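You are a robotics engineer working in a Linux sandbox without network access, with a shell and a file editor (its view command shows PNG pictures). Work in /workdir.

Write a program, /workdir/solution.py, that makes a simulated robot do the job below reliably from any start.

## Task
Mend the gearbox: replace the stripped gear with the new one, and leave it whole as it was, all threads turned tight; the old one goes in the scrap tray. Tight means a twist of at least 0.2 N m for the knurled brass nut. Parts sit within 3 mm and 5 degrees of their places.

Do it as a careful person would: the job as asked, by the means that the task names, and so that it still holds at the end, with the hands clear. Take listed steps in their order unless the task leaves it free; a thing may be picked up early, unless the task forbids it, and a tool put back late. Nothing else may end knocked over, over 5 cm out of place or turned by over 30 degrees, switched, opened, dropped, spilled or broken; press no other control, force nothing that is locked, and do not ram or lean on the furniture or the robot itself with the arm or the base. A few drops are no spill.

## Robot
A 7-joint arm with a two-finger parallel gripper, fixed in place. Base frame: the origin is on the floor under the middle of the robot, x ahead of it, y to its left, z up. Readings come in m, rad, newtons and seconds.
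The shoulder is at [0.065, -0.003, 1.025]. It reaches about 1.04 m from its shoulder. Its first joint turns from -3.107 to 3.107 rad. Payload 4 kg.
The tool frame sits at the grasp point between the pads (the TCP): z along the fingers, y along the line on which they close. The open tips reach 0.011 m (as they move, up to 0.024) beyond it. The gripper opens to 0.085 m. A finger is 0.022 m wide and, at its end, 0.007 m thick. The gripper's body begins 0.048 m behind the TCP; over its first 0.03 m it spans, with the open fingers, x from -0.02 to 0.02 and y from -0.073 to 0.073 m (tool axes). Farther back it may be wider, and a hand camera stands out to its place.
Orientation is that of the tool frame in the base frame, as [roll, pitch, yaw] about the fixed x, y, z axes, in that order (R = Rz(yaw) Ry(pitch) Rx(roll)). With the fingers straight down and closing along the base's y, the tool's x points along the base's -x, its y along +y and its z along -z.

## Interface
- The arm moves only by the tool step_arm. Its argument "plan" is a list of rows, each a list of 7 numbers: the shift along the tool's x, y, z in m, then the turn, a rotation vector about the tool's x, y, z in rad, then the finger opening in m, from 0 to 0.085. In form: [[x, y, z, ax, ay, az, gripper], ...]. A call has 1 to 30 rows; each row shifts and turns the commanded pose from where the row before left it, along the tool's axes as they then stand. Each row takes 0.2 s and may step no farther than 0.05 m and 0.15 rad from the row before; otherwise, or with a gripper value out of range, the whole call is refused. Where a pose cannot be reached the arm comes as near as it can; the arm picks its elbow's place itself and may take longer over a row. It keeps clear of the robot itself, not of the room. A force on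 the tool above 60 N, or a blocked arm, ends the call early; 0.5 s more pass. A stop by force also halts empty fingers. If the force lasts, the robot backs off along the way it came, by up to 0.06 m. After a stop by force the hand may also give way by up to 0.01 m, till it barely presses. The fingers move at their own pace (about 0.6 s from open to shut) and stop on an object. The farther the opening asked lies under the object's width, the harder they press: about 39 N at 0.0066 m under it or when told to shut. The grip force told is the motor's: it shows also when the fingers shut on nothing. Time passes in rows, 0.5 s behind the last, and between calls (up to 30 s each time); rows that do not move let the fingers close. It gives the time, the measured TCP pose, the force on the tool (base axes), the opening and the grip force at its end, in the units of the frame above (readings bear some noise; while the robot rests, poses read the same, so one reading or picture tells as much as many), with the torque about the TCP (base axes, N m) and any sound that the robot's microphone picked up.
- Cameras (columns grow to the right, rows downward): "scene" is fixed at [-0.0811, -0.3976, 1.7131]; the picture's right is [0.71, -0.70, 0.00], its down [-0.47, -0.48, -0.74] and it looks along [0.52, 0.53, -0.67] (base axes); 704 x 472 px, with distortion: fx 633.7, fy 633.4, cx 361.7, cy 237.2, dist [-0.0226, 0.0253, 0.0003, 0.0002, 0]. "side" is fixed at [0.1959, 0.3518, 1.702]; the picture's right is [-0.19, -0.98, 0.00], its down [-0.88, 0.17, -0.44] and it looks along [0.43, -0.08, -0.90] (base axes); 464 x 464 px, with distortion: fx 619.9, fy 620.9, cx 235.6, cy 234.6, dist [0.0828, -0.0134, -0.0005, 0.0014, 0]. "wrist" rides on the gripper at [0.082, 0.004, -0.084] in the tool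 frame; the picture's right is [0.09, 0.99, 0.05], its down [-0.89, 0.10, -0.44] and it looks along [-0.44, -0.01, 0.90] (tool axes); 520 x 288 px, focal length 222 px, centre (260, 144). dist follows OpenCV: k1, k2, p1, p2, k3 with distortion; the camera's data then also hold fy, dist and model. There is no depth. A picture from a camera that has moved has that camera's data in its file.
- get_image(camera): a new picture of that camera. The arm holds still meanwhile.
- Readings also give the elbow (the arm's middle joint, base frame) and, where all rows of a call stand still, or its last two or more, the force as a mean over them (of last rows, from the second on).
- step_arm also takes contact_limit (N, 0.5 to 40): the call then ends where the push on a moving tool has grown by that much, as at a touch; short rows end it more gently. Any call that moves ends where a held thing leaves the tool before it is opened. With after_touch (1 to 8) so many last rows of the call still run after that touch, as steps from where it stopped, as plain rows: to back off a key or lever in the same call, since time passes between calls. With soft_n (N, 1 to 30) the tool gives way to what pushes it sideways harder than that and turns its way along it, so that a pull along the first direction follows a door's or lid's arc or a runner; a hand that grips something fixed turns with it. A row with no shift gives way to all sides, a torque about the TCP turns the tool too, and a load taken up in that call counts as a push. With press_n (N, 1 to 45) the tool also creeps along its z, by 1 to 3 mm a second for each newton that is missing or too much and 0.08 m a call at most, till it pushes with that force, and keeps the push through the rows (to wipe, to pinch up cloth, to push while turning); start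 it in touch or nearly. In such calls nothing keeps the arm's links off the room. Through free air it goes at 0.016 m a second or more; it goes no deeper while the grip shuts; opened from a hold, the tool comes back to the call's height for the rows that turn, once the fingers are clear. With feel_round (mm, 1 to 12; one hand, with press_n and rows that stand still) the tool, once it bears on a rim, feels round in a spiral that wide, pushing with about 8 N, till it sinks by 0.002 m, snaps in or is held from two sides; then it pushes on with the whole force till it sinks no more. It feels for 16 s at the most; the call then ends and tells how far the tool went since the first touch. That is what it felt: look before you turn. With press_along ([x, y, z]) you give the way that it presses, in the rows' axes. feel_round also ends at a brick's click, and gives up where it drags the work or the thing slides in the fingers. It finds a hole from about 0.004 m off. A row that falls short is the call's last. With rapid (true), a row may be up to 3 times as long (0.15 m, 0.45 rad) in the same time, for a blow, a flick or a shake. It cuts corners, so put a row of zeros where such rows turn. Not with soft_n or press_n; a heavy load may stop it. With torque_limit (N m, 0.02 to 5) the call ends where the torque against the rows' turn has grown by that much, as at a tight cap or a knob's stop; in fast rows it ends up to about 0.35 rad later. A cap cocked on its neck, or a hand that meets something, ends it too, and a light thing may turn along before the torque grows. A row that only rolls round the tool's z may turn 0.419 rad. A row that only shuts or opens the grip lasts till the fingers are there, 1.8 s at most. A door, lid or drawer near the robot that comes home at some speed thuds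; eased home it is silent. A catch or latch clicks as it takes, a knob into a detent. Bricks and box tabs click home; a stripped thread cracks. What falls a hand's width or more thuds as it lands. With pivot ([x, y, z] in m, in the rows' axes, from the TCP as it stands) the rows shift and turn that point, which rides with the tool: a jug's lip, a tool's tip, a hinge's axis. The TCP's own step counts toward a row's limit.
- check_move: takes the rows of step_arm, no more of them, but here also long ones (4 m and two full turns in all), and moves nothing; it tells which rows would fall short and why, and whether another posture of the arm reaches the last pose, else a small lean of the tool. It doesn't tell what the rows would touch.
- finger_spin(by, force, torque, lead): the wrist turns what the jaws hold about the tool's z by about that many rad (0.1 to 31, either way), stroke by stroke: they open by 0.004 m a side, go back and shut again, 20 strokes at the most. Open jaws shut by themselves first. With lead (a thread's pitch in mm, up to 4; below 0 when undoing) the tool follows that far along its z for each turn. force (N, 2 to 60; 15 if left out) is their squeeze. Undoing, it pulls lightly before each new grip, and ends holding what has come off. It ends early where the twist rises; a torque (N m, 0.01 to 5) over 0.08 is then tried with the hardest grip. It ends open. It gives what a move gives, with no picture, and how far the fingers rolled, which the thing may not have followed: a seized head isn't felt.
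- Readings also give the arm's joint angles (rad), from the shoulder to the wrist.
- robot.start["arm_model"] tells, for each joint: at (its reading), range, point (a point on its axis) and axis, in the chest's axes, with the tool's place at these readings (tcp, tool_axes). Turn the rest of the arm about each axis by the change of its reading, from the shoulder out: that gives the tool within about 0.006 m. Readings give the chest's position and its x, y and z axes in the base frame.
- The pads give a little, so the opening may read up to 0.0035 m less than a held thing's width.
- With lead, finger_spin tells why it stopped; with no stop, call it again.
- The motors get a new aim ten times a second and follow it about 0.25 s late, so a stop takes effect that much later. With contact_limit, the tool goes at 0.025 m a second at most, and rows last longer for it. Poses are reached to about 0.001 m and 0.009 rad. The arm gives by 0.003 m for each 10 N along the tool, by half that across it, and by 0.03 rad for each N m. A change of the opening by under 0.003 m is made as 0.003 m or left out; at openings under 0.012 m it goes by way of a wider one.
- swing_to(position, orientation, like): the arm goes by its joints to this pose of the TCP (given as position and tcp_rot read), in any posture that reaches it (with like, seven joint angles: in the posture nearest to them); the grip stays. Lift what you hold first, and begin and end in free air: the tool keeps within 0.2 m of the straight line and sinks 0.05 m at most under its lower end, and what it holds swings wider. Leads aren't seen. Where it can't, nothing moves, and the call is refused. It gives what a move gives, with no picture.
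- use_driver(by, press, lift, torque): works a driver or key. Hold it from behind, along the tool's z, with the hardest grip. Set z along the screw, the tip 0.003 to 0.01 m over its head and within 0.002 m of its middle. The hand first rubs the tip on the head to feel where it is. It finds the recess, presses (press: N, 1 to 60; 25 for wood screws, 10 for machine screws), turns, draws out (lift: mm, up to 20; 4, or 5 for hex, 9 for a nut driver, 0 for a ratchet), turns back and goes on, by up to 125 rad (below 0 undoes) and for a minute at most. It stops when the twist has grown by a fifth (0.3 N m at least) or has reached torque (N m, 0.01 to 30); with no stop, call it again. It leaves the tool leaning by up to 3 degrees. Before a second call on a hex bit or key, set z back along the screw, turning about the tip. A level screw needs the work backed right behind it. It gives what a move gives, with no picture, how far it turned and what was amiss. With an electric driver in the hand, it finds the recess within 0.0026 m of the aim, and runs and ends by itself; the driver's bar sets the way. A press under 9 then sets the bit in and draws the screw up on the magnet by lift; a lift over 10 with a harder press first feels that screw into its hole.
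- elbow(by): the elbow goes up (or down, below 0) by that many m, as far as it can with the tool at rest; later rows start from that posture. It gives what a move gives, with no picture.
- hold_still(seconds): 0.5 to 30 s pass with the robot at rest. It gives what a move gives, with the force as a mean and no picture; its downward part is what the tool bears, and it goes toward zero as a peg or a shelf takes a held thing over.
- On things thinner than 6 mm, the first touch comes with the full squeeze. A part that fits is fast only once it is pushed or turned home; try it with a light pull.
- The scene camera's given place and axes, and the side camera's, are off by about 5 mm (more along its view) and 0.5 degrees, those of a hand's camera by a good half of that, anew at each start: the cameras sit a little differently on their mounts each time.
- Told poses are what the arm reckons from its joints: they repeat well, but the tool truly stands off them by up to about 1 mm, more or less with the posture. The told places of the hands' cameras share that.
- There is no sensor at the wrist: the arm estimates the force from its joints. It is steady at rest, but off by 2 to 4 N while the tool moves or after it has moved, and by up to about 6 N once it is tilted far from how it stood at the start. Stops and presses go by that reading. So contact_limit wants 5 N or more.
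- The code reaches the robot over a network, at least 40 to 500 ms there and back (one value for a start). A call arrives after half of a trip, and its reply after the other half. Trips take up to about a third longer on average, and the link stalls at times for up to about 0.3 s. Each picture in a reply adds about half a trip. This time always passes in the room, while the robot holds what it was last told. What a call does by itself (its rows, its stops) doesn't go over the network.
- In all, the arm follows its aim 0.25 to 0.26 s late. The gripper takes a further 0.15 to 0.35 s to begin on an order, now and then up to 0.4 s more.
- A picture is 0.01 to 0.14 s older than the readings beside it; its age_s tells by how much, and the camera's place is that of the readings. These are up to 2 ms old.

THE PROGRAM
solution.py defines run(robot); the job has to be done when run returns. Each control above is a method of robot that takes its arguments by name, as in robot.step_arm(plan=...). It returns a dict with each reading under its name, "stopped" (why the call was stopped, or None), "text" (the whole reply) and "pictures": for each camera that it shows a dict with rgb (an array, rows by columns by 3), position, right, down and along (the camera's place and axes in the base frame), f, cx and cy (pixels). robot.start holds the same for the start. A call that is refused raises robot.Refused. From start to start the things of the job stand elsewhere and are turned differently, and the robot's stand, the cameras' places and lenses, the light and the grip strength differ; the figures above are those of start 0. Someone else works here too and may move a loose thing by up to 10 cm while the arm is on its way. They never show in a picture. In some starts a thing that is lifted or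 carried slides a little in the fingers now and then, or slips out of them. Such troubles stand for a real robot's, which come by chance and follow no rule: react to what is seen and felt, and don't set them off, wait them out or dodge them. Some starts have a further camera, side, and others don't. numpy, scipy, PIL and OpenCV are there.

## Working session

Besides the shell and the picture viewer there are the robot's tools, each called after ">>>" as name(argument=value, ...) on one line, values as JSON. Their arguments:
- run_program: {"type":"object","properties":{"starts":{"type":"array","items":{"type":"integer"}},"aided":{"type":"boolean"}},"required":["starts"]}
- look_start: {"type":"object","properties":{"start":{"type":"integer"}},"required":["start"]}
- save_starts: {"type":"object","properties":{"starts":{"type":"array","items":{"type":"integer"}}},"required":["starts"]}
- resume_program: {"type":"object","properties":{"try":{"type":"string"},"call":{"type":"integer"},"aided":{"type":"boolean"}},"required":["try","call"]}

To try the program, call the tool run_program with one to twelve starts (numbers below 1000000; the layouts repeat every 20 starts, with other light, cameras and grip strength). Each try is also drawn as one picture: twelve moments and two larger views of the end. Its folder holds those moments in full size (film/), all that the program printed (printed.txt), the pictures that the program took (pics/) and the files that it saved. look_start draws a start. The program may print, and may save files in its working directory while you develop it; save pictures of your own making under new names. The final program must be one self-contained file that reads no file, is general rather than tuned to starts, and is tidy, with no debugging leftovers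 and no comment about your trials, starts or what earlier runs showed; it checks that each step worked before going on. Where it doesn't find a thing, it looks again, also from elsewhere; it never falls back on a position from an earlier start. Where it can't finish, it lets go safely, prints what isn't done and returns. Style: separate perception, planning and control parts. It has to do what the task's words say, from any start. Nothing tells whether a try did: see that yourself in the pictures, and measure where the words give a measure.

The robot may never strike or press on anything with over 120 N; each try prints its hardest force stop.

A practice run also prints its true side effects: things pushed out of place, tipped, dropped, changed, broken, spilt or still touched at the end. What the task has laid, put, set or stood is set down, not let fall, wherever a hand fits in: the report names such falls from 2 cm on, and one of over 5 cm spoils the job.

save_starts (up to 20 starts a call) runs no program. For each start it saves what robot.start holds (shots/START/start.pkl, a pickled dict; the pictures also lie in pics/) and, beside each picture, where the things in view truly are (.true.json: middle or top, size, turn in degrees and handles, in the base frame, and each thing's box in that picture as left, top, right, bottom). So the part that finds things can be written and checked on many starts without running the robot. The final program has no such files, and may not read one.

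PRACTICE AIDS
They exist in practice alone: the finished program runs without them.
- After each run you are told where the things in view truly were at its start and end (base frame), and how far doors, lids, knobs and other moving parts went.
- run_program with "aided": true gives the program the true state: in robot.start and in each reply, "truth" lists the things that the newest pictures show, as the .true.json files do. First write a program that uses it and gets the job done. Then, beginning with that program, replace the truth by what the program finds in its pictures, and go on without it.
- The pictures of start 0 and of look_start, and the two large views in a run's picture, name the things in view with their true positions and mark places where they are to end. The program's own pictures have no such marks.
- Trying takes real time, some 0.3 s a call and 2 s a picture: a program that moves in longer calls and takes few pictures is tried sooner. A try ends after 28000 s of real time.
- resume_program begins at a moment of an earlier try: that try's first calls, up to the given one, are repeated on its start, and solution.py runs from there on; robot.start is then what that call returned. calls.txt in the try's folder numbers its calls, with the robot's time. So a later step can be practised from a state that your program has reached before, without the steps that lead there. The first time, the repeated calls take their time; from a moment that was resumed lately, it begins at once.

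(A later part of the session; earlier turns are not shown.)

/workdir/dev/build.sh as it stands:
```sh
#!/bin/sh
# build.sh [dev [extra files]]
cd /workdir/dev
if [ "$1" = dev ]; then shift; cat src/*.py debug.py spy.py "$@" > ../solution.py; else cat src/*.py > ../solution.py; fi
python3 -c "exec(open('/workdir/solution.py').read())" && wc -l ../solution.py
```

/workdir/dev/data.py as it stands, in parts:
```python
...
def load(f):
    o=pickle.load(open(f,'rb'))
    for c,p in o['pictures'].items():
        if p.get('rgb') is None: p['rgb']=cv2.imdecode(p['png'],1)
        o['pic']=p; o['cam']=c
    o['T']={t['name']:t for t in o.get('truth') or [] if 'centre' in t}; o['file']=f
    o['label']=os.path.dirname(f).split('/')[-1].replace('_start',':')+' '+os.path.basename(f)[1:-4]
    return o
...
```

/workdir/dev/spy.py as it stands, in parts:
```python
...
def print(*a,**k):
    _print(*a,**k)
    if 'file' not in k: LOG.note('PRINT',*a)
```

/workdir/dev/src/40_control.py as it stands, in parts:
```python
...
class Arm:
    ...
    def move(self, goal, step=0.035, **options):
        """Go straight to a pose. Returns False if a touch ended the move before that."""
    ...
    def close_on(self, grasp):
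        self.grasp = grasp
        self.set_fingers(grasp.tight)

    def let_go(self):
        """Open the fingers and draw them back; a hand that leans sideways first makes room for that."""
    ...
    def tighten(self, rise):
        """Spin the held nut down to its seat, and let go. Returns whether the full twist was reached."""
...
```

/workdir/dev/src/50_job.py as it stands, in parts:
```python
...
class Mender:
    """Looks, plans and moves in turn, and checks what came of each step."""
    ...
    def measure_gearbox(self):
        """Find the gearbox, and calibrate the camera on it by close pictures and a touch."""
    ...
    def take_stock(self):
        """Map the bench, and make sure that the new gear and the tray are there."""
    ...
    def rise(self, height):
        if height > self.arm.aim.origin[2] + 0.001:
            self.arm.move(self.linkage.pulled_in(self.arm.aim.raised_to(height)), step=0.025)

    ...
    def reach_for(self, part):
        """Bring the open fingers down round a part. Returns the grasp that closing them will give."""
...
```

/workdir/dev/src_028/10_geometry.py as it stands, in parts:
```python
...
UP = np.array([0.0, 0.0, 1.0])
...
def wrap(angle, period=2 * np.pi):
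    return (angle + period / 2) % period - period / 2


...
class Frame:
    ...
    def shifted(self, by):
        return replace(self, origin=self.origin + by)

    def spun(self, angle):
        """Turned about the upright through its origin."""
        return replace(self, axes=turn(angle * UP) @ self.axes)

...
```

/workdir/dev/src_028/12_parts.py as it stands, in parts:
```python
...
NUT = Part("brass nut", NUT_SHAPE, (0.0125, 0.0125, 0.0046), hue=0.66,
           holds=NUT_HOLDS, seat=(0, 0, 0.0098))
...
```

>>> run_program(starts=[220,221,222,223,224,225,226,227,228,229])

```text
start 220: the program ran to its end; ended at 701 s after 281 calls; force stops 0; side effects: none; picture: runs/037_start220/film.png
truly, at the start (base frame, m): output gear middle [0.556, 0.26, 0.78], turned -88.0 degrees; new gear middle [0.478, 0.107, 0.748], turned 82.0 degrees; bearing bridge middle [0.554, 0.311, 0.796], turned -88.0 degrees; knurled brass nut middle [0.554, 0.303, 0.81], turned 148.0 degrees; stripped gear middle [0.554, 0.303, 0.78], turned -88.0 degrees; scrap tray top [0.445, 0.222, 0.742], turned 143.0 degrees; scrap tray middle [0.445, 0.222, 0.749], turned 143.0 degrees
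truly, at the end (base frame, m): output gear middle [0.556, 0.26, 0.78], turned -88.0 degrees; new gear middle [0.554, 0.303, 0.78], turned 77.0 degrees; bearing bridge middle [0.554, 0.311, 0.796], turned -88.0 degrees; knurled brass nut middle [0.554, 0.303, 0.808], turned -94.0 degrees; stripped gear middle [0.446, 0.222, 0.752], turned -88.0 degrees; scrap tray top [0.445, 0.222, 0.742], turned 143.0 degrees; scrap tray middle [0.445, 0.222, 0.749], turned 143.0 degrees; red lamp middle [0.545, -0.027, 0.751], turned -45.0 degrees; knurled nut middle [0.509, -0.088, 0.746], turned -36.0 degrees
Trying again: the bearing bridge is not between the pads.
Done: the gearbox is mended and the stripped gear lies in the tray.

start 221: the program ran to its end; ended at 942 s after 299 calls; force stops 0; side effects: none; picture: runs/037_start221/film.png
truly, at the start (base frame, m): output gear middle [0.633, 0.218, 0.777], turned -93.0 degrees; new gear middle [0.628, 0.127, 0.744], turned -61.0 degrees; bearing bridge middle [0.636, 0.27, 0.793], turned -93.0 degrees; knurled brass nut middle [0.635, 0.263, 0.806], turned -93.0 degrees; stripped gear middle [0.635, 0.263, 0.777], turned -93.0 degrees; scrap tray top [0.616, -0.01, 0.738], turned -98.0 degrees
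truly, at the end (base frame, m): output gear middle [0.633, 0.218, 0.777], turned -93.0 degrees; new gear middle [0.635, 0.262, 0.777], turned -62.0 degrees; bearing bridge middle [0.636, 0.27, 0.793], turned -93.0 degrees; knurled brass nut middle [0.635, 0.263, 0.806], turned -77.0 degrees; stripped gear middle [0.616, -0.01, 0.748], turned -93.0 degrees; scrap tray top [0.616, -0.01, 0.738], turned -98.0 degrees; square pillar middle [0.708, -0.097, 0.801], turned -116.0 degrees; scrap tray middle [0.616, -0.01, 0.745], turned -98.0 degrees; knurled nut middle [0.5, -0.104, 0.741], turned -63.0 degrees; red lamp middle [0.589, -0.148, 0.746], turned -103.0 degrees; pillar stand middle [0.708, -0.097, 0.744], turned -116.0 degrees; gate foot middle [0.618, -0.303, 0.753], turned -116.0 degrees
Done: the gearbox is mended and the stripped gear lies in the tray.

start 222: the program ran to its end; ended at 937 s after 290 calls; force stops 0; side effects: none; picture: runs/037_start222/film.png
truly, at the start (base frame, m): output gear middle [0.525, 0.186, 0.787], turned -85.0 degrees; new gear middle [0.47, 0.064, 0.754], turned 40.0 degrees; bearing bridge middle [0.52, 0.237, 0.803], turned -85.0 degrees; knurled brass nut middle [0.521, 0.229, 0.815], turned -85.0 degrees; stripped gear middle [0.521, 0.229, 0.787], turned -85.0 degrees; scrap tray top [0.645, 0.102, 0.748], turned -113.0 degrees
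truly, at the end (base frame, m): output gear middle [0.525, 0.186, 0.787], turned -85.0 degrees; new gear middle [0.521, 0.229, 0.787], turned 35.0 degrees; bearing bridge middle [0.521, 0.237, 0.803], turned -85.0 degrees; knurled brass nut middle [0.521, 0.229, 0.815], turned -34.0 degrees; stripped gear middle [0.645, 0.103, 0.758], turned -85.0 degrees; scrap tray top [0.645, 0.102, 0.748], turned -113.0 degrees; scrap tray middle [0.645, 0.102, 0.755], turned -113.0 degrees; red lamp middle [0.535, -0.092, 0.756], turned -134.0 degrees; square pillar middle [0.617, -0.169, 0.811], turned -84.0 degrees; leaflet middle [0.863, 0.154, 0.876], turned -80.0 degrees; pillar stand middle [0.617, -0.169, 0.754], turned -84.0 degrees; knurled nut middle [0.479, -0.195, 0.751], turned -32.0 degrees
Done: the gearbox is mended and the stripped gear lies in the tray.

start 223: the program ran to its end; ended at 823 s after 310 calls; force stops 0; side effects: none; picture: runs/037_start223/film.png
truly, at the start (base frame, m): output gear middle [0.622, 0.335, 0.782], turned -85.0 degrees; new gear middle [0.664, 0.195, 0.751], turned 97.0 degrees; bearing bridge middle [0.618, 0.385, 0.798], turned -85.0 degrees; knurled brass nut middle [0.618, 0.378, 0.811], turned 26.0 degrees; stripped gear middle [0.618, 0.378, 0.782], turned -85.0 degrees; scrap tray top [0.534, 0.348, 0.744], turned -84.0 degrees; scrap tray middle [0.534, 0.348, 0.751], turned -84.0 degrees
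truly, at the end (base frame, m): output gear middle [0.623, 0.335, 0.782], turned -87.0 degrees; new gear middle [0.618, 0.378, 0.782], turned 96.0 degrees; bearing bridge middle [0.618, 0.385, 0.798], turned -85.0 degrees; knurled brass nut middle [0.618, 0.378, 0.81], turned -86.0 degrees; stripped gear middle [0.535, 0.348, 0.754], turned -85.0 degrees; scrap tray top [0.534, 0.348, 0.744], turned -84.0 degrees; scrap tray middle [0.534, 0.348, 0.751], turned -84.0 degrees
Trying again: the brass nut has slid in the fingers.
Done: the gearbox is mended and the stripped gear lies in the tray.

start 224: the program ran to its end; ended at 883 s after 305 calls; force stops 0; side effects: none; picture: runs/037_start224/film.png
truly, at the start (base frame, m): output gear middle [0.648, 0.286, 0.776], turned -87.0 degrees; new gear middle [0.565, 0.056, 0.746], turned 67.0 degrees; bearing bridge middle [0.646, 0.334, 0.791], turned -87.0 degrees; knurled brass nut middle [0.646, 0.327, 0.803], turned 18.0 degrees; stripped gear middle [0.646, 0.327, 0.776], turned -87.0 degrees; scrap tray top [0.66, 0.162, 0.74], turned 168.0 degrees; knurled nut middle [0.51, -0.068, 0.743], turned -120.0 degrees; scrap tray middle [0.66, 0.162, 0.747], turned 168.0 degrees; red lamp middle [0.632, -0.096, 0.749], turned -80.0 degrees; square pillar middle [0.729, -0.082, 0.803], turned -124.0 degrees
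truly, at the end (base frame, m): output gear middle [0.648, 0.286, 0.776], turned -87.0 degrees; new gear middle [0.646, 0.327, 0.776], turned 64.0 degrees; bearing bridge middle [0.646, 0.334, 0.791], turned -87.0 degrees; knurled brass nut middle [0.646, 0.327, 0.803], turned 163.0 degrees; stripped gear middle [0.659, 0.162, 0.75], turned -87.0 degrees; scrap tray top [0.66, 0.162, 0.74], turned 168.0 degrees; scrap tray middle [0.66, 0.162, 0.747], turned 168.0 degrees; square pillar middle [0.729, -0.082, 0.803], turned -124.0 degrees; knurled nut middle [0.51, -0.068, 0.743], turned -120.0 degrees; red lamp middle [0.632, -0.096, 0.749], turned -80.0 degrees; pillar stand middle [0.729, -0.082, 0.746], turned -124.0 degrees; leaflet middle [0.879, 0.371, 0.874], turned -86.0 degrees
Trying again: the brass nut seems to have been moved.
Done: the gearbox is mended and the stripped gear lies in the tray.

start 225: the program ran to its end; ended at 835 s after 279 calls; force stops 0; side effects: none; picture: runs/037_start225/film.png
truly, at the start (base frame, m): output gear middle [0.685, 0.081, 0.777], turned -93.0 degrees; new gear middle [0.568, 0.038, 0.746], turned 123.0 degrees; bearing bridge middle [0.688, 0.129, 0.792], turned -93.0 degrees; knurled brass nut middle [0.688, 0.122, 0.804], turned -93.0 degrees; stripped gear middle [0.688, 0.122, 0.777], turned -93.0 degrees; scrap tray top [0.749, -0.04, 0.74], turned 39.0 degrees; knurled nut middle [0.517, -0.229, 0.743], turned -108.0 degrees; scrap tray middle [0.749, -0.04, 0.747], turned 39.0 degrees; red lamp middle [0.58, -0.24, 0.747], turned -110.0 degrees
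truly, at the end (base frame, m): output gear middle [0.685, 0.081, 0.777], turned -93.0 degrees; new gear middle [0.688, 0.122, 0.777], turned 117.0 degrees; bearing bridge middle [0.688, 0.129, 0.792], turned -93.0 degrees; knurled brass nut middle [0.688, 0.122, 0.804], turned -100.0 degrees; stripped gear middle [0.751, -0.041, 0.75], turned -93.0 degrees; scrap tray top [0.749, -0.04, 0.74], turned 39.0 degrees; scrap tray middle [0.749, -0.04, 0.747], turned 39.0 degrees; square pillar middle [0.768, -0.249, 0.803], turned -37.0 degrees; red lamp middle [0.58, -0.24, 0.747], turned -110.0 degrees; pillar stand middle [0.768, -0.249, 0.746], turned -37.0 degrees; knurled nut middle [0.517, -0.229, 0.743], turned -108.0 degrees; leaflet middle [0.977, 0.092, 0.862], turned -89.0 degrees
Done: the gearbox is mended and the stripped gear lies in the tray.

start 226: the program ran to its end; ended at 866 s after 330 calls; force stops 0; side effects: none; picture: runs/037_start226/film.png
truly, at the start (base frame, m): output gear middle [0.675, 0.163, 0.778], turned -90.0 degrees; new gear middle [0.793, 0.134, 0.746], turned 161.0 degrees; bearing bridge middle [0.675, 0.213, 0.794], turned -90.0 degrees; knurled brass nut middle [0.675, 0.206, 0.806], turned -178.0 degrees; stripped gear middle [0.675, 0.206, 0.778], turned -90.0 degrees; scrap tray top [0.704, 0.0, 0.74], turned -59.0 degrees; knurled nut middle [0.571, -0.135, 0.743], turned -75.0 degrees; red lamp middle [0.64, -0.12, 0.749], turned -40.0 degrees; crossbar middle [0.568, -0.342, 0.746], turned -78.0 degrees; scrap tray middle [0.704, 0.0, 0.746], turned -59.0 degrees; square pillar middle [0.797, -0.163, 0.803], turned -54.0 degrees
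truly, at the end (base frame, m): output gear middle [0.675, 0.163, 0.778], turned -90.0 degrees; new gear middle [0.675, 0.206, 0.778], turned 165.0 degrees; bearing bridge middle [0.675, 0.213, 0.794], turned -90.0 degrees; knurled brass nut middle [0.675, 0.206, 0.806], turned -115.0 degrees; stripped gear middle [0.705, 0.001, 0.75], turned -90.0 degrees; scrap tray top [0.704, 0.0, 0.74], turned -59.0 degrees; scrap tray middle [0.704, 0.0, 0.746], turned -59.0 degrees; red lamp middle [0.64, -0.12, 0.749], turned -40.0 degrees; square pillar middle [0.797, -0.163, 0.803], turned -54.0 degrees; knurled nut middle [0.571, -0.135, 0.743], turned -75.0 degrees; pillar stand middle [0.797, -0.163, 0.746], turned -54.0 degrees
Trying again: the new gear has to be gripped anew, squarely.
Done: the gearbox is mended and the stripped gear lies in the tray.

start 227: the program ran to its end; ended at 994 s after 406 calls; force stops 0; side effects: none; picture: runs/037_start227/film.png
truly, at the start (base frame, m): output gear middle [0.545, 0.275, 0.787], turned -86.0 degrees; new gear middle [0.464, 0.086, 0.756], turned 159.0 degrees; bearing bridge middle [0.542, 0.325, 0.803], turned -86.0 degrees; knurled brass nut middle [0.542, 0.317, 0.815], turned -86.0 degrees; stripped gear middle [0.542, 0.317, 0.787], turned -86.0 degrees; scrap tray top [0.58, 0.096, 0.75], turned -46.0 degrees; red lamp middle [0.531, -0.038, 0.758], turned -78.0 degrees; knurled nut middle [0.43, -0.074, 0.753], turned -124.0 degrees; square pillar middle [0.645, -0.026, 0.813], turned -71.0 degrees; scrap tray middle [0.58, 0.096, 0.756], turned -46.0 degrees; pillar stand middle [0.645, -0.026, 0.756], turned -71.0 degrees; crossbar middle [0.459, -0.271, 0.756], turned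 -102.0 degrees; gate foot middle [0.557, -0.293, 0.763], turned -102.0 degrees; lap clock middle [0.733, -0.203, 0.769], turned -132.0 degrees; clock stand middle [0.733, -0.203, 0.752], turned -132.0 degrees
truly, at the end (base frame, m): output gear middle [0.545, 0.275, 0.787], turned -86.0 degrees; new gear middle [0.542, 0.317, 0.787], turned 155.0 degrees; bearing bridge middle [0.542, 0.324, 0.803], turned -86.0 degrees; knurled brass nut middle [0.542, 0.317, 0.815], turned 160.0 degrees; stripped gear middle [0.582, 0.098, 0.76], turned -78.0 degrees; scrap tray top [0.58, 0.096, 0.75], turned -46.0 degrees; scrap tray middle [0.58, 0.096, 0.756], turned -46.0 degrees; square pillar middle [0.645, -0.026, 0.813], turned -71.0 degrees; red lamp middle [0.531, -0.038, 0.758], turned -78.0 degrees; knurled nut middle [0.43, -0.074, 0.753], turned -124.0 degrees; pillar stand middle [0.645, -0.026, 0.756], turned -71.0 degrees
Trying again: the brass nut is not between the pads.
Trying again: the brass nut seems to have been moved.
Trying again: the brass nut has to be gripped anew, squarely.
Trying again: the brass nut has to be gripped anew, squarely.
Done: the gearbox is mended and the stripped gear lies in the tray.

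start 228: the program ran to its end; ended at 761 s after 289 calls; force stops 0; side effects: none; picture: runs/037_start228/film.png
truly, at the start (base frame, m): output gear middle [0.673, 0.167, 0.788], turned -92.0 degrees; new gear middle [0.602, -0.045, 0.757], turned 176.0 degrees; bearing bridge middle [0.675, 0.216, 0.803], turned -92.0 degrees; knurled brass nut middle [0.675, 0.209, 0.815], turned -92.0 degrees; stripped gear middle [0.675, 0.209, 0.788], turned -92.0 degrees; scrap tray top [0.7, 0.008, 0.751], turned -93.0 degrees; knurled nut middle [0.53, -0.131, 0.754], turned -85.0 degrees; scrap tray middle [0.7, 0.008, 0.758], turned -93.0 degrees
truly, at the end (base frame, m): output gear middle [0.673, 0.167, 0.788], turned -92.0 degrees; new gear middle [0.674, 0.209, 0.788], turned -166.0 degrees; bearing bridge middle [0.675, 0.216, 0.803], turned -92.0 degrees; knurled brass nut middle [0.675, 0.209, 0.815], turned -98.0 degrees; stripped gear middle [0.699, 0.008, 0.761], turned -92.0 degrees; scrap tray top [0.7, 0.008, 0.751], turned -93.0 degrees; square pillar middle [0.766, -0.13, 0.814], turned -137.0 degrees; scrap tray middle [0.7, 0.008, 0.758], turned -93.0 degrees; red lamp middle [0.623, -0.135, 0.759], turned -46.0 degrees; knurled nut middle [0.53, -0.131, 0.754], turned -85.0 degrees; pillar stand middle [0.766, -0.13, 0.757], turned -137.0 degrees; leaflet middle [1.001, 0.07, 0.883], turned -86.0 degrees
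Done: the gearbox is mended and the stripped gear lies in the tray.

start 229: the program ran to its end; ended at 841 s after 391 calls; force stops 0; side effects: none; picture: runs/037_start229/film.png
truly, at the start (base frame, m): output gear middle [0.581, 0.136, 0.784], turned -95.0 degrees; new gear middle [0.516, 0.103, 0.752], turned 109.0 degrees; bearing bridge middle [0.586, 0.186, 0.8], turned -95.0 degrees; knurled brass nut middle [0.585, 0.179, 0.813], turned -94.0 degrees; stripped gear middle [0.585, 0.179, 0.784], turned -95.0 degrees; scrap tray top [0.712, -0.067, 0.746], turned -106.0 degrees; red lamp middle [0.514, -0.158, 0.753], turned -141.0 degrees; square pillar middle [0.644, -0.158, 0.809], turned -120.0 degrees; knurled nut middle [0.466, -0.233, 0.749], turned -70.0 degrees; pillar stand middle [0.644, -0.158, 0.752], turned -120.0 degrees; scrap tray middle [0.712, -0.067, 0.753], turned -106.0 degrees
truly, at the end (base frame, m): output gear middle [0.581, 0.136, 0.784], turned -95.0 degrees; new gear middle [0.585, 0.179, 0.784], turned 159.0 degrees; bearing bridge middle [0.585, 0.186, 0.8], turned -95.0 degrees; knurled brass nut middle [0.585, 0.179, 0.812], turned 180.0 degrees; stripped gear middle [0.713, -0.069, 0.756], turned -65.0 degrees; scrap tray top [0.712, -0.067, 0.746], turned -106.0 degrees; square pillar middle [0.644, -0.158, 0.809], turned -120.0 degrees; scrap tray middle [0.712, -0.067, 0.753], turned -106.0 degrees; pillar stand middle [0.644, -0.158, 0.752], turned -120.0 degrees; red lamp middle [0.514, -0.158, 0.753], turned -141.0 degrees; leaflet middle [0.925, 0.045, 0.876], turned -98.0 degrees; knurled nut middle [0.466, -0.233, 0.749], turned -70.0 degrees; lap clock middle [0.696, -0.36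, 0.765], turned -93.0 degrees; clock stand middle [0.696, -0.36, 0.749], turned -93.0 degrees; gate foot middle [0.547, -0.384, 0.76], turned -87.0 degrees
Trying again: the new gear has slid in the fingers.
Trying again: the bearing bridge seems to have been moved.
Trying again: the bearing bridge has to be gripped anew, squarely.
Trying again: the bearing bridge has slid in the fingers.
Done: the gearbox is mended and the stripped gear lies in the tray.
```

```bash
cd /workdir && cat > dev/x_tight.py <<'EOF'

def _run(robot):
    m=Mender(robot); m.measure_gearbox(); m.take_stock(); arm=m.arm; g=m.reach_for(NUT); robot.get_image(camera='wrist')
    def nut():
        T={t['name']:t['yaw'] for t in robot.last['truth']}
        return -np.degrees(wrap(np.radians(T['knurled brass nut']-T['bearing bridge'])))
    def snd(): return [l for l in robot.last['text'].splitlines() if 'sound' in l or 'crack' in l or 'heard' in l]
    home=arm.aim; ends=[]; rng=np.random.default_rng(1)
    arm.close_on(g); ends.append((arm.tighten(0),round(nut())))
    def back():
        arm.move(home.shifted(0.02*UP)); arm.move(home,step=0.005); arm.close_on(g)
    for k in range(6):
        back(); arm.move(arm.aim.spun(rng.uniform(1.0,1.4))); ends.append((arm.tighten(0),round(nut())))
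    print('ends',[e[1] if e[0] else e for e in ends])
    back(); out=[]
    def step(a):
        arm.move(arm.aim.spun(-a)); out.append((a,nut(),robot.last['moment'][2],robot.last['grip_force'])); 
        if snd(): print(snd(),out[-1])
    for rep in range(2):
        for k in range(20): step(-0.06)
        for k in range(26): step(0.06)
    _pickle.dump(out,open('sweep.pkl','wb'))
    o=np.array(out); mv=np.r_[False,np.abs(np.diff(o[:,1]))>=2]; q=o[mv]
    best=[]
    for a0 in np.arange(-50,10):
        A=np.column_stack([np.ones(len(q)),np.sign(q[:,0])*np.maximum(q[:,1]-a0,0)]); c=np.linalg.lstsq(A,q[:,2],rcond=None)[0]; best.append((np.std(A@c-q[:,2]),a0,c))
    sd,a0,c=min(best,key=lambda b:b[0])
    print('zero at',a0,'slope %.4f sd %.3f'%(c[1],sd),'max angle %.0f = %.2f'%(o[:,1].max(),(o[:,1].max()-a0)*c[1]),'grip',np.median(o[:,3]),'torques',[round(float((e[1]-a0)*c[1]),2) for e in ends])
    arm.let_go(); m.rise(m.overview_height)
EOF
dev/build.sh dev x_tight.py
```

```text
1969 ../solution.py
```

>>> run_program(starts=[221,222,224,226,205,214], aided=true)

```text
start 221: the program ran to its end; ended at 470 s after 222 calls; force stops 0; side effects: none; picture: runs/038_start221/film.png
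truly, at the start (base frame, m): output gear middle [0.633, 0.218, 0.777], turned -93.0 degrees; new gear middle [0.628, 0.127, 0.744], turned -61.0 degrees; bearing bridge middle [0.636, 0.27, 0.793], turned -93.0 degrees; knurled brass nut middle [0.635, 0.263, 0.806], turned -93.0 degrees; stripped gear middle [0.635, 0.263, 0.777], turned -93.0 degrees; scrap tray top [0.616, -0.01, 0.738], turned -98.0 degrees
truly, at the end (base frame, m): output gear middle [0.633, 0.218, 0.777], turned -93.0 degrees; new gear middle [0.628, 0.127, 0.744], turned -61.0 degrees; bearing bridge middle [0.636, 0.27, 0.793], turned -93.0 degrees; knurled brass nut middle [0.635, 0.263, 0.806], turned -118.0 degrees; stripped gear middle [0.635, 0.263, 0.777], turned -93.0 degrees; scrap tray top [0.616, -0.01, 0.738], turned -98.0 degrees; leaflet middle [0.843, 0.34, 0.87], turned -92.0 degrees; scrap tray middle [0.616, -0.01, 0.745], turned -98.0 degrees
ends [19, 23, 19, 23, 28, 27, 27]
zero at -3 slope 0.0162 sd 0.062 max angle 26 = 0.47 grip 39.6 torques [0.36, 0.42, 0.36, 0.42, 0.5, 0.49, 0.49]
real 408 cpu 9

start 222: the program ran to its end; ended at 453 s after 220 calls; force stops 0; side effects: none; picture: runs/038_start222/film.png
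truly, at the start (base frame, m): output gear middle [0.525, 0.186, 0.787], turned -85.0 degrees; new gear middle [0.47, 0.064, 0.754], turned 40.0 degrees; bearing bridge middle [0.52, 0.237, 0.803], turned -85.0 degrees; knurled brass nut middle [0.521, 0.229, 0.815], turned -85.0 degrees; stripped gear middle [0.521, 0.229, 0.787], turned -85.0 degrees; scrap tray top [0.645, 0.102, 0.748], turned -113.0 degrees
truly, at the end (base frame, m): output gear middle [0.525, 0.186, 0.787], turned -85.0 degrees; new gear middle [0.47, 0.064, 0.754], turned 40.0 degrees; bearing bridge middle [0.52, 0.237, 0.803], turned -85.0 degrees; knurled brass nut middle [0.521, 0.229, 0.815], turned -102.0 degrees; stripped gear middle [0.521, 0.229, 0.787], turned -85.0 degrees; scrap tray top [0.645, 0.102, 0.748], turned -113.0 degrees; scrap tray middle [0.645, 0.102, 0.755], turned -113.0 degrees; leaflet middle [0.863, 0.154, 0.876], turned -80.0 degrees; red lamp middle [0.535, -0.092, 0.756], turned -134.0 degrees
ends [14, 22, 16, 15, 16, 22, 13]
zero at -6 slope 0.0195 sd 0.080 max angle 17 = 0.45 grip 42.1 torques [0.39, 0.55, 0.43, 0.41, 0.43, 0.55, 0.37]
real 385 cpu 9

start 224: the program ran to its end; ended at 380 s after 219 calls; force stops 0; side effects: none; picture: runs/038_start224/film.png
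truly, at the start (base frame, m): output gear middle [0.648, 0.286, 0.776], turned -87.0 degrees; new gear middle [0.565, 0.056, 0.746], turned 67.0 degrees; bearing bridge middle [0.646, 0.334, 0.791], turned -87.0 degrees; knurled brass nut middle [0.646, 0.327, 0.803], turned 18.0 degrees; stripped gear middle [0.646, 0.327, 0.776], turned -87.0 degrees; scrap tray top [0.66, 0.162, 0.74], turned 168.0 degrees; knurled nut middle [0.51, -0.068, 0.743], turned -120.0 degrees; scrap tray middle [0.66, 0.162, 0.747], turned 168.0 degrees; red lamp middle [0.632, -0.096, 0.749], turned -80.0 degrees; square pillar middle [0.729, -0.082, 0.803], turned -124.0 degrees
truly, at the end (base frame, m): output gear middle [0.648, 0.286, 0.776], turned -87.0 degrees; new gear middle [0.565, 0.056, 0.746], turned 67.0 degrees; bearing bridge middle [0.646, 0.334, 0.791], turned -87.0 degrees; knurled brass nut middle [0.646, 0.327, 0.803], turned -87.0 degrees; stripped gear middle [0.646, 0.327, 0.776], turned -87.0 degrees; scrap tray top [0.66, 0.162, 0.74], turned 168.0 degrees; scrap tray middle [0.66, 0.162, 0.747], turned 168.0 degrees; leaflet middle [0.879, 0.371, 0.874], turned -86.0 degrees
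ends [3, -1, 4, 1, 3, 4, 0]
zero at -24 slope 0.0165 sd 0.089 max angle -0 = 0.40 grip 34.1 torques [0.44, 0.38, 0.46, 0.41, 0.44, 0.46, 0.4]
real 315 cpu 9

start 226: the program ran to its end; ended at 469 s after 221 calls; force stops 0; side effects: none; picture: runs/038_start226/film.png
truly, at the start (base frame, m): output gear middle [0.675, 0.163, 0.778], turned -90.0 degrees; new gear middle [0.793, 0.134, 0.746], turned 161.0 degrees; bearing bridge middle [0.675, 0.213, 0.794], turned -90.0 degrees; knurled brass nut middle [0.675, 0.206, 0.806], turned -178.0 degrees; stripped gear middle [0.675, 0.206, 0.778], turned -90.0 degrees; scrap tray top [0.704, 0.0, 0.74], turned -59.0 degrees; knurled nut middle [0.571, -0.135, 0.743], turned -75.0 degrees; red lamp middle [0.64, -0.12, 0.749], turned -40.0 degrees; crossbar middle [0.568, -0.342, 0.746], turned -78.0 degrees; scrap tray middle [0.704, 0.0, 0.746], turned -59.0 degrees; square pillar middle [0.797, -0.163, 0.803], turned -54.0 degrees
truly, at the end (base frame, m): output gear middle [0.675, 0.163, 0.778], turned -90.0 degrees; new gear middle [0.793, 0.134, 0.746], turned 161.0 degrees; bearing bridge middle [0.675, 0.213, 0.794], turned -90.0 degrees; knurled brass nut middle [0.675, 0.206, 0.806], turned -91.0 degrees; stripped gear middle [0.675, 0.206, 0.778], turned -90.0 degrees; scrap tray top [0.704, 0.0, 0.74], turned -59.0 degrees; scrap tray middle [0.704, 0.0, 0.746], turned -59.0 degrees; leaflet middle [0.993, 0.191, 0.873], turned -84.0 degrees; red lamp middle [0.64, -0.12, 0.749], turned -40.0 degrees
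ends [4, 0, 4, 2, 6, 6, 8]
zero at -23 slope 0.0141 sd 0.091 max angle 8 = 0.44 grip 32.0 torques [0.38, 0.33, 0.38, 0.35, 0.41, 0.41, 0.44]
real 394 cpu 9

start 205: the program ran to its end; ended at 448 s after 219 calls; force stops 0; side effects: none; picture: runs/038_start205/film.png
truly, at the start (base frame, m): output gear middle [0.685, 0.081, 0.777], turned -93.0 degrees; new gear middle [0.568, 0.038, 0.746], turned 123.0 degrees; bearing bridge middle [0.688, 0.129, 0.792], turned -93.0 degrees; knurled brass nut middle [0.688, 0.122, 0.804], turned -93.0 degrees; stripped gear middle [0.688, 0.122, 0.777], turned -93.0 degrees; scrap tray top [0.749, -0.04, 0.74], turned 39.0 degrees; knurled nut middle [0.517, -0.229, 0.743], turned -108.0 degrees; red lamp middle [0.58, -0.24, 0.747], turned -110.0 degrees; square pillar middle [0.768, -0.249, 0.803], turned -37.0 degrees; crossbar middle [0.529, -0.422, 0.746], turned -79.0 degrees; pillar stand middle [0.768, -0.249, 0.746], turned -37.0 degrees; scrap tray middle [0.749, -0.04, 0.747], turned 39.0 degrees
truly, at the end (base frame, m): output gear middle [0.685, 0.081, 0.777], turned -93.0 degrees; new gear middle [0.568, 0.038, 0.746], turned 123.0 degrees; bearing bridge middle [0.688, 0.129, 0.792], turned -93.0 degrees; knurled brass nut middle [0.688, 0.122, 0.804], turned -111.0 degrees; stripped gear middle [0.688, 0.122, 0.777], turned -93.0 degrees; scrap tray top [0.749, -0.04, 0.74], turned 39.0 degrees; scrap tray middle [0.749, -0.04, 0.747], turned 39.0 degrees; leaflet middle [0.977, 0.092, 0.862], turned -89.0 degrees
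ends [16, 21, 16, 19, 19, 20, 21]
zero at -13 slope 0.0133 sd 0.104 max angle 20 = 0.44 grip 33.1 torques [0.38, 0.45, 0.38, 0.42, 0.42, 0.44, 0.45]
real 396 cpu 8

start 214: the program ran to its end; ended at 581 s after 225 calls; force stops 0; side effects: none; picture: runs/038_start214/film.png
truly, at the start (base frame, m): output gear middle [0.597, 0.06, 0.776], turned -94.0 degrees; new gear middle [0.437, -0.044, 0.745], turned 50.0 degrees; bearing bridge middle [0.601, 0.109, 0.792], turned -94.0 degrees; knurled brass nut middle [0.6, 0.102, 0.805], turned -125.0 degrees; stripped gear middle [0.6, 0.102, 0.776], turned -94.0 degrees; scrap tray top [0.672, -0.075, 0.739], turned 75.0 degrees; red lamp middle [0.573, -0.245, 0.747], turned -99.0 degrees; square pillar middle [0.655, -0.252, 0.802], turned -54.0 degrees; scrap tray middle [0.672, -0.075, 0.745], turned 75.0 degrees; knurled nut middle [0.463, -0.326, 0.742], turned -78.0 degrees; pillar stand middle [0.655, -0.252, 0.745], turned -54.0 degrees; crossbar middle [0.436, -0.476, 0.744], turned -110.0 degrees
truly, at the end (base frame, m): output gear middle [0.597, 0.06, 0.776], turned -94.0 degrees; new gear middle [0.437, -0.044, 0.745], turned 50.0 degrees; bearing bridge middle [0.601, 0.109, 0.792], turned -94.0 degrees; knurled brass nut middle [0.6, 0.102, 0.803], turned -105.0 degrees; stripped gear middle [0.6, 0.102, 0.776], turned -94.0 degrees; scrap tray top [0.672, -0.075, 0.739], turned 75.0 degrees; scrap tray middle [0.672, -0.075, 0.745], turned 75.0 degrees; leaflet middle [0.941, -0.004, 0.867], turned -91.0 degrees
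ends [5, 2, 11, 18, 18, 17, 15]
zero at 4 slope 0.7600 sd 0.073 max angle 15 = 8.36 grip 40.5 torques [0.76, -1.52, 5.32, 10.64, 10.64, 9.88, 8.36]
real 481 cpu 8
```

```bash
cd /workdir && python3 -c "
import pickle,numpy as np
o=np.array(pickle.load(open('runs/038_start214/sweep.pkl','rb')))
print(' '.join('%+d:%.0f:%.2f'%(np.sign(r[0]),r[1],r[2]) for r in o))"; grep -h finger_spin runs/038_start*/log.txt | sed "s/.*{'fingers rolled'/{/; s/('q'.*//" | awk '{$1=$1};1' | cut -c1-100 | tail -22
```

```text
-1:15:-0.35 -1:14:-0.35 -1:14:-0.29 -1:13:-0.34 -1:13:-0.16 -1:12:-0.30 -1:12:-0.17 -1:12:-0.09 -1:12:-0.29 -1:12:-0.26 -1:11:-0.22 -1:11:-0.37 -1:10:-0.21 -1:10:-0.09 -1:10:-0.08 -1:9:-0.09 -1:9:-0.10 -1:9:-0.25 -1:9:0.00 -1:9:-0.44 +1:9:0.09 +1:9:0.23 +1:9:0.30 +1:10:0.33 +1:10:0.14 +1:10:0.28 +1:10:0.22 +1:10:0.00 +1:10:-0.06 +1:10:0.11 +1:10:0.22 +1:11:0.57 +1:11:0.45 +1:12:0.35 +1:12:0.24 +1:12:0.19 +1:12:0.24 +1:12:0.11 +1:12:0.23 +1:12:0.35 +1:13:0.27 +1:13:0.27 +1:14:0.25 +1:14:0.27 +1:14:0.34 +1:14:0.19 -1:14:-0.28 -1:13:-0.37 -1:13:-0.24 -1:13:-0.32 -1:13:-0.20 -1:12:-0.08 -1:12:-0.25 -1:12:-0.28 -1:11:-0.35 -1:10:-0.28 -1:10:-0.46 -1:9:-0.17 -1:9:-0.17 -1:9:-0.15 -1:9:-0.04 -1:8:-0.17 -1:8:-0.39 -1:8:-0.41 -1:4:-0.22 -1:1:-0.40 +1:1:0.31 +1:2:0.44 +1:3:0.44 +1:5:0.45 +1:6:0.55 +1:6:0.42 +1:6:0.36 +1:7:0.19 +1:7:0.14 +1:7:0.21 +1:7:0.08 +1:7:0.43 +1:7:0.39 +1:8:0.28 +1:8:0.45 +1:9:0.36 +1:9:0.23 +1:9:0.14 +1:9:0.10 +1:9:0.13 +1:9:0.33 +1:9:0.14 +1:10:0.38 +1:10:0.33 +1:11:0.28 +1:11:0.34
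{: 0.384, 'strokes': 2} the twist at the wrist rose to the torque asked for
{: 5.411, 'strokes': 4} the twist at the wrist rose to the torque asked for
{: 0.908, 'strokes': 2} the twist at the wrist rose to the torque asked for
{: 0.716, 'strokes': 2} the twist at the wrist rose to the torque asked for
{: 1.292, 'strokes': 3} the twist at the wrist rose to the torque asked for
{: 5.411, 'strokes': 4} the twist at the wrist rose to the torque asked for
{: 0.384, 'strokes': 2} the twist at the wrist rose to the torque asked for
{: 1.71, 'strokes': 3} the twist at the wrist rose to the torque asked for
{: 0.716, 'strokes': 2} the twist at the wrist rose to the torque asked for
{: 1.518, 'strokes': 3} the twist at the wrist rose to the torque asked for
{: 0.541, 'strokes': 2} the twist at the wrist rose to the torque asked for
{: 1.518, 'strokes': 3} the twist at the wrist rose to the torque asked for
{: 0.82, 'strokes': 2} the twist at the wrist rose to the torque asked for
{: 0.716, 'strokes': 2} the twist at the wrist rose to the torque asked for
{: 4.904, 'strokes': 4} the twist at the wrist rose to the torque asked for
{: 0.716, 'strokes': 2} the twist at the wrist rose to the torque asked for
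{: 5.411, 'strokes': 4} the twist at the wrist rose to the torque asked for
{: 0.89, 'strokes': 2} the twist at the wrist rose to the torque asked for
{: 6.283, 'strokes': 5}
{: 0.035, 'strokes': 2} the twist at the wrist rose to the torque asked for
{: 0.768, 'strokes': 2} the twist at the wrist rose to the torque asked for
{: 5.742, 'strokes': 5} the twist at the wrist rose to the torque asked for
```

```bash
cd /workdir && dev/build.sh && cmp solution.py runs/037_start220/solution.py && cp -r dev/src dev/src_037 && cp solution.py dev/solution_037.py
```

```text
1870 ../solution.py
```

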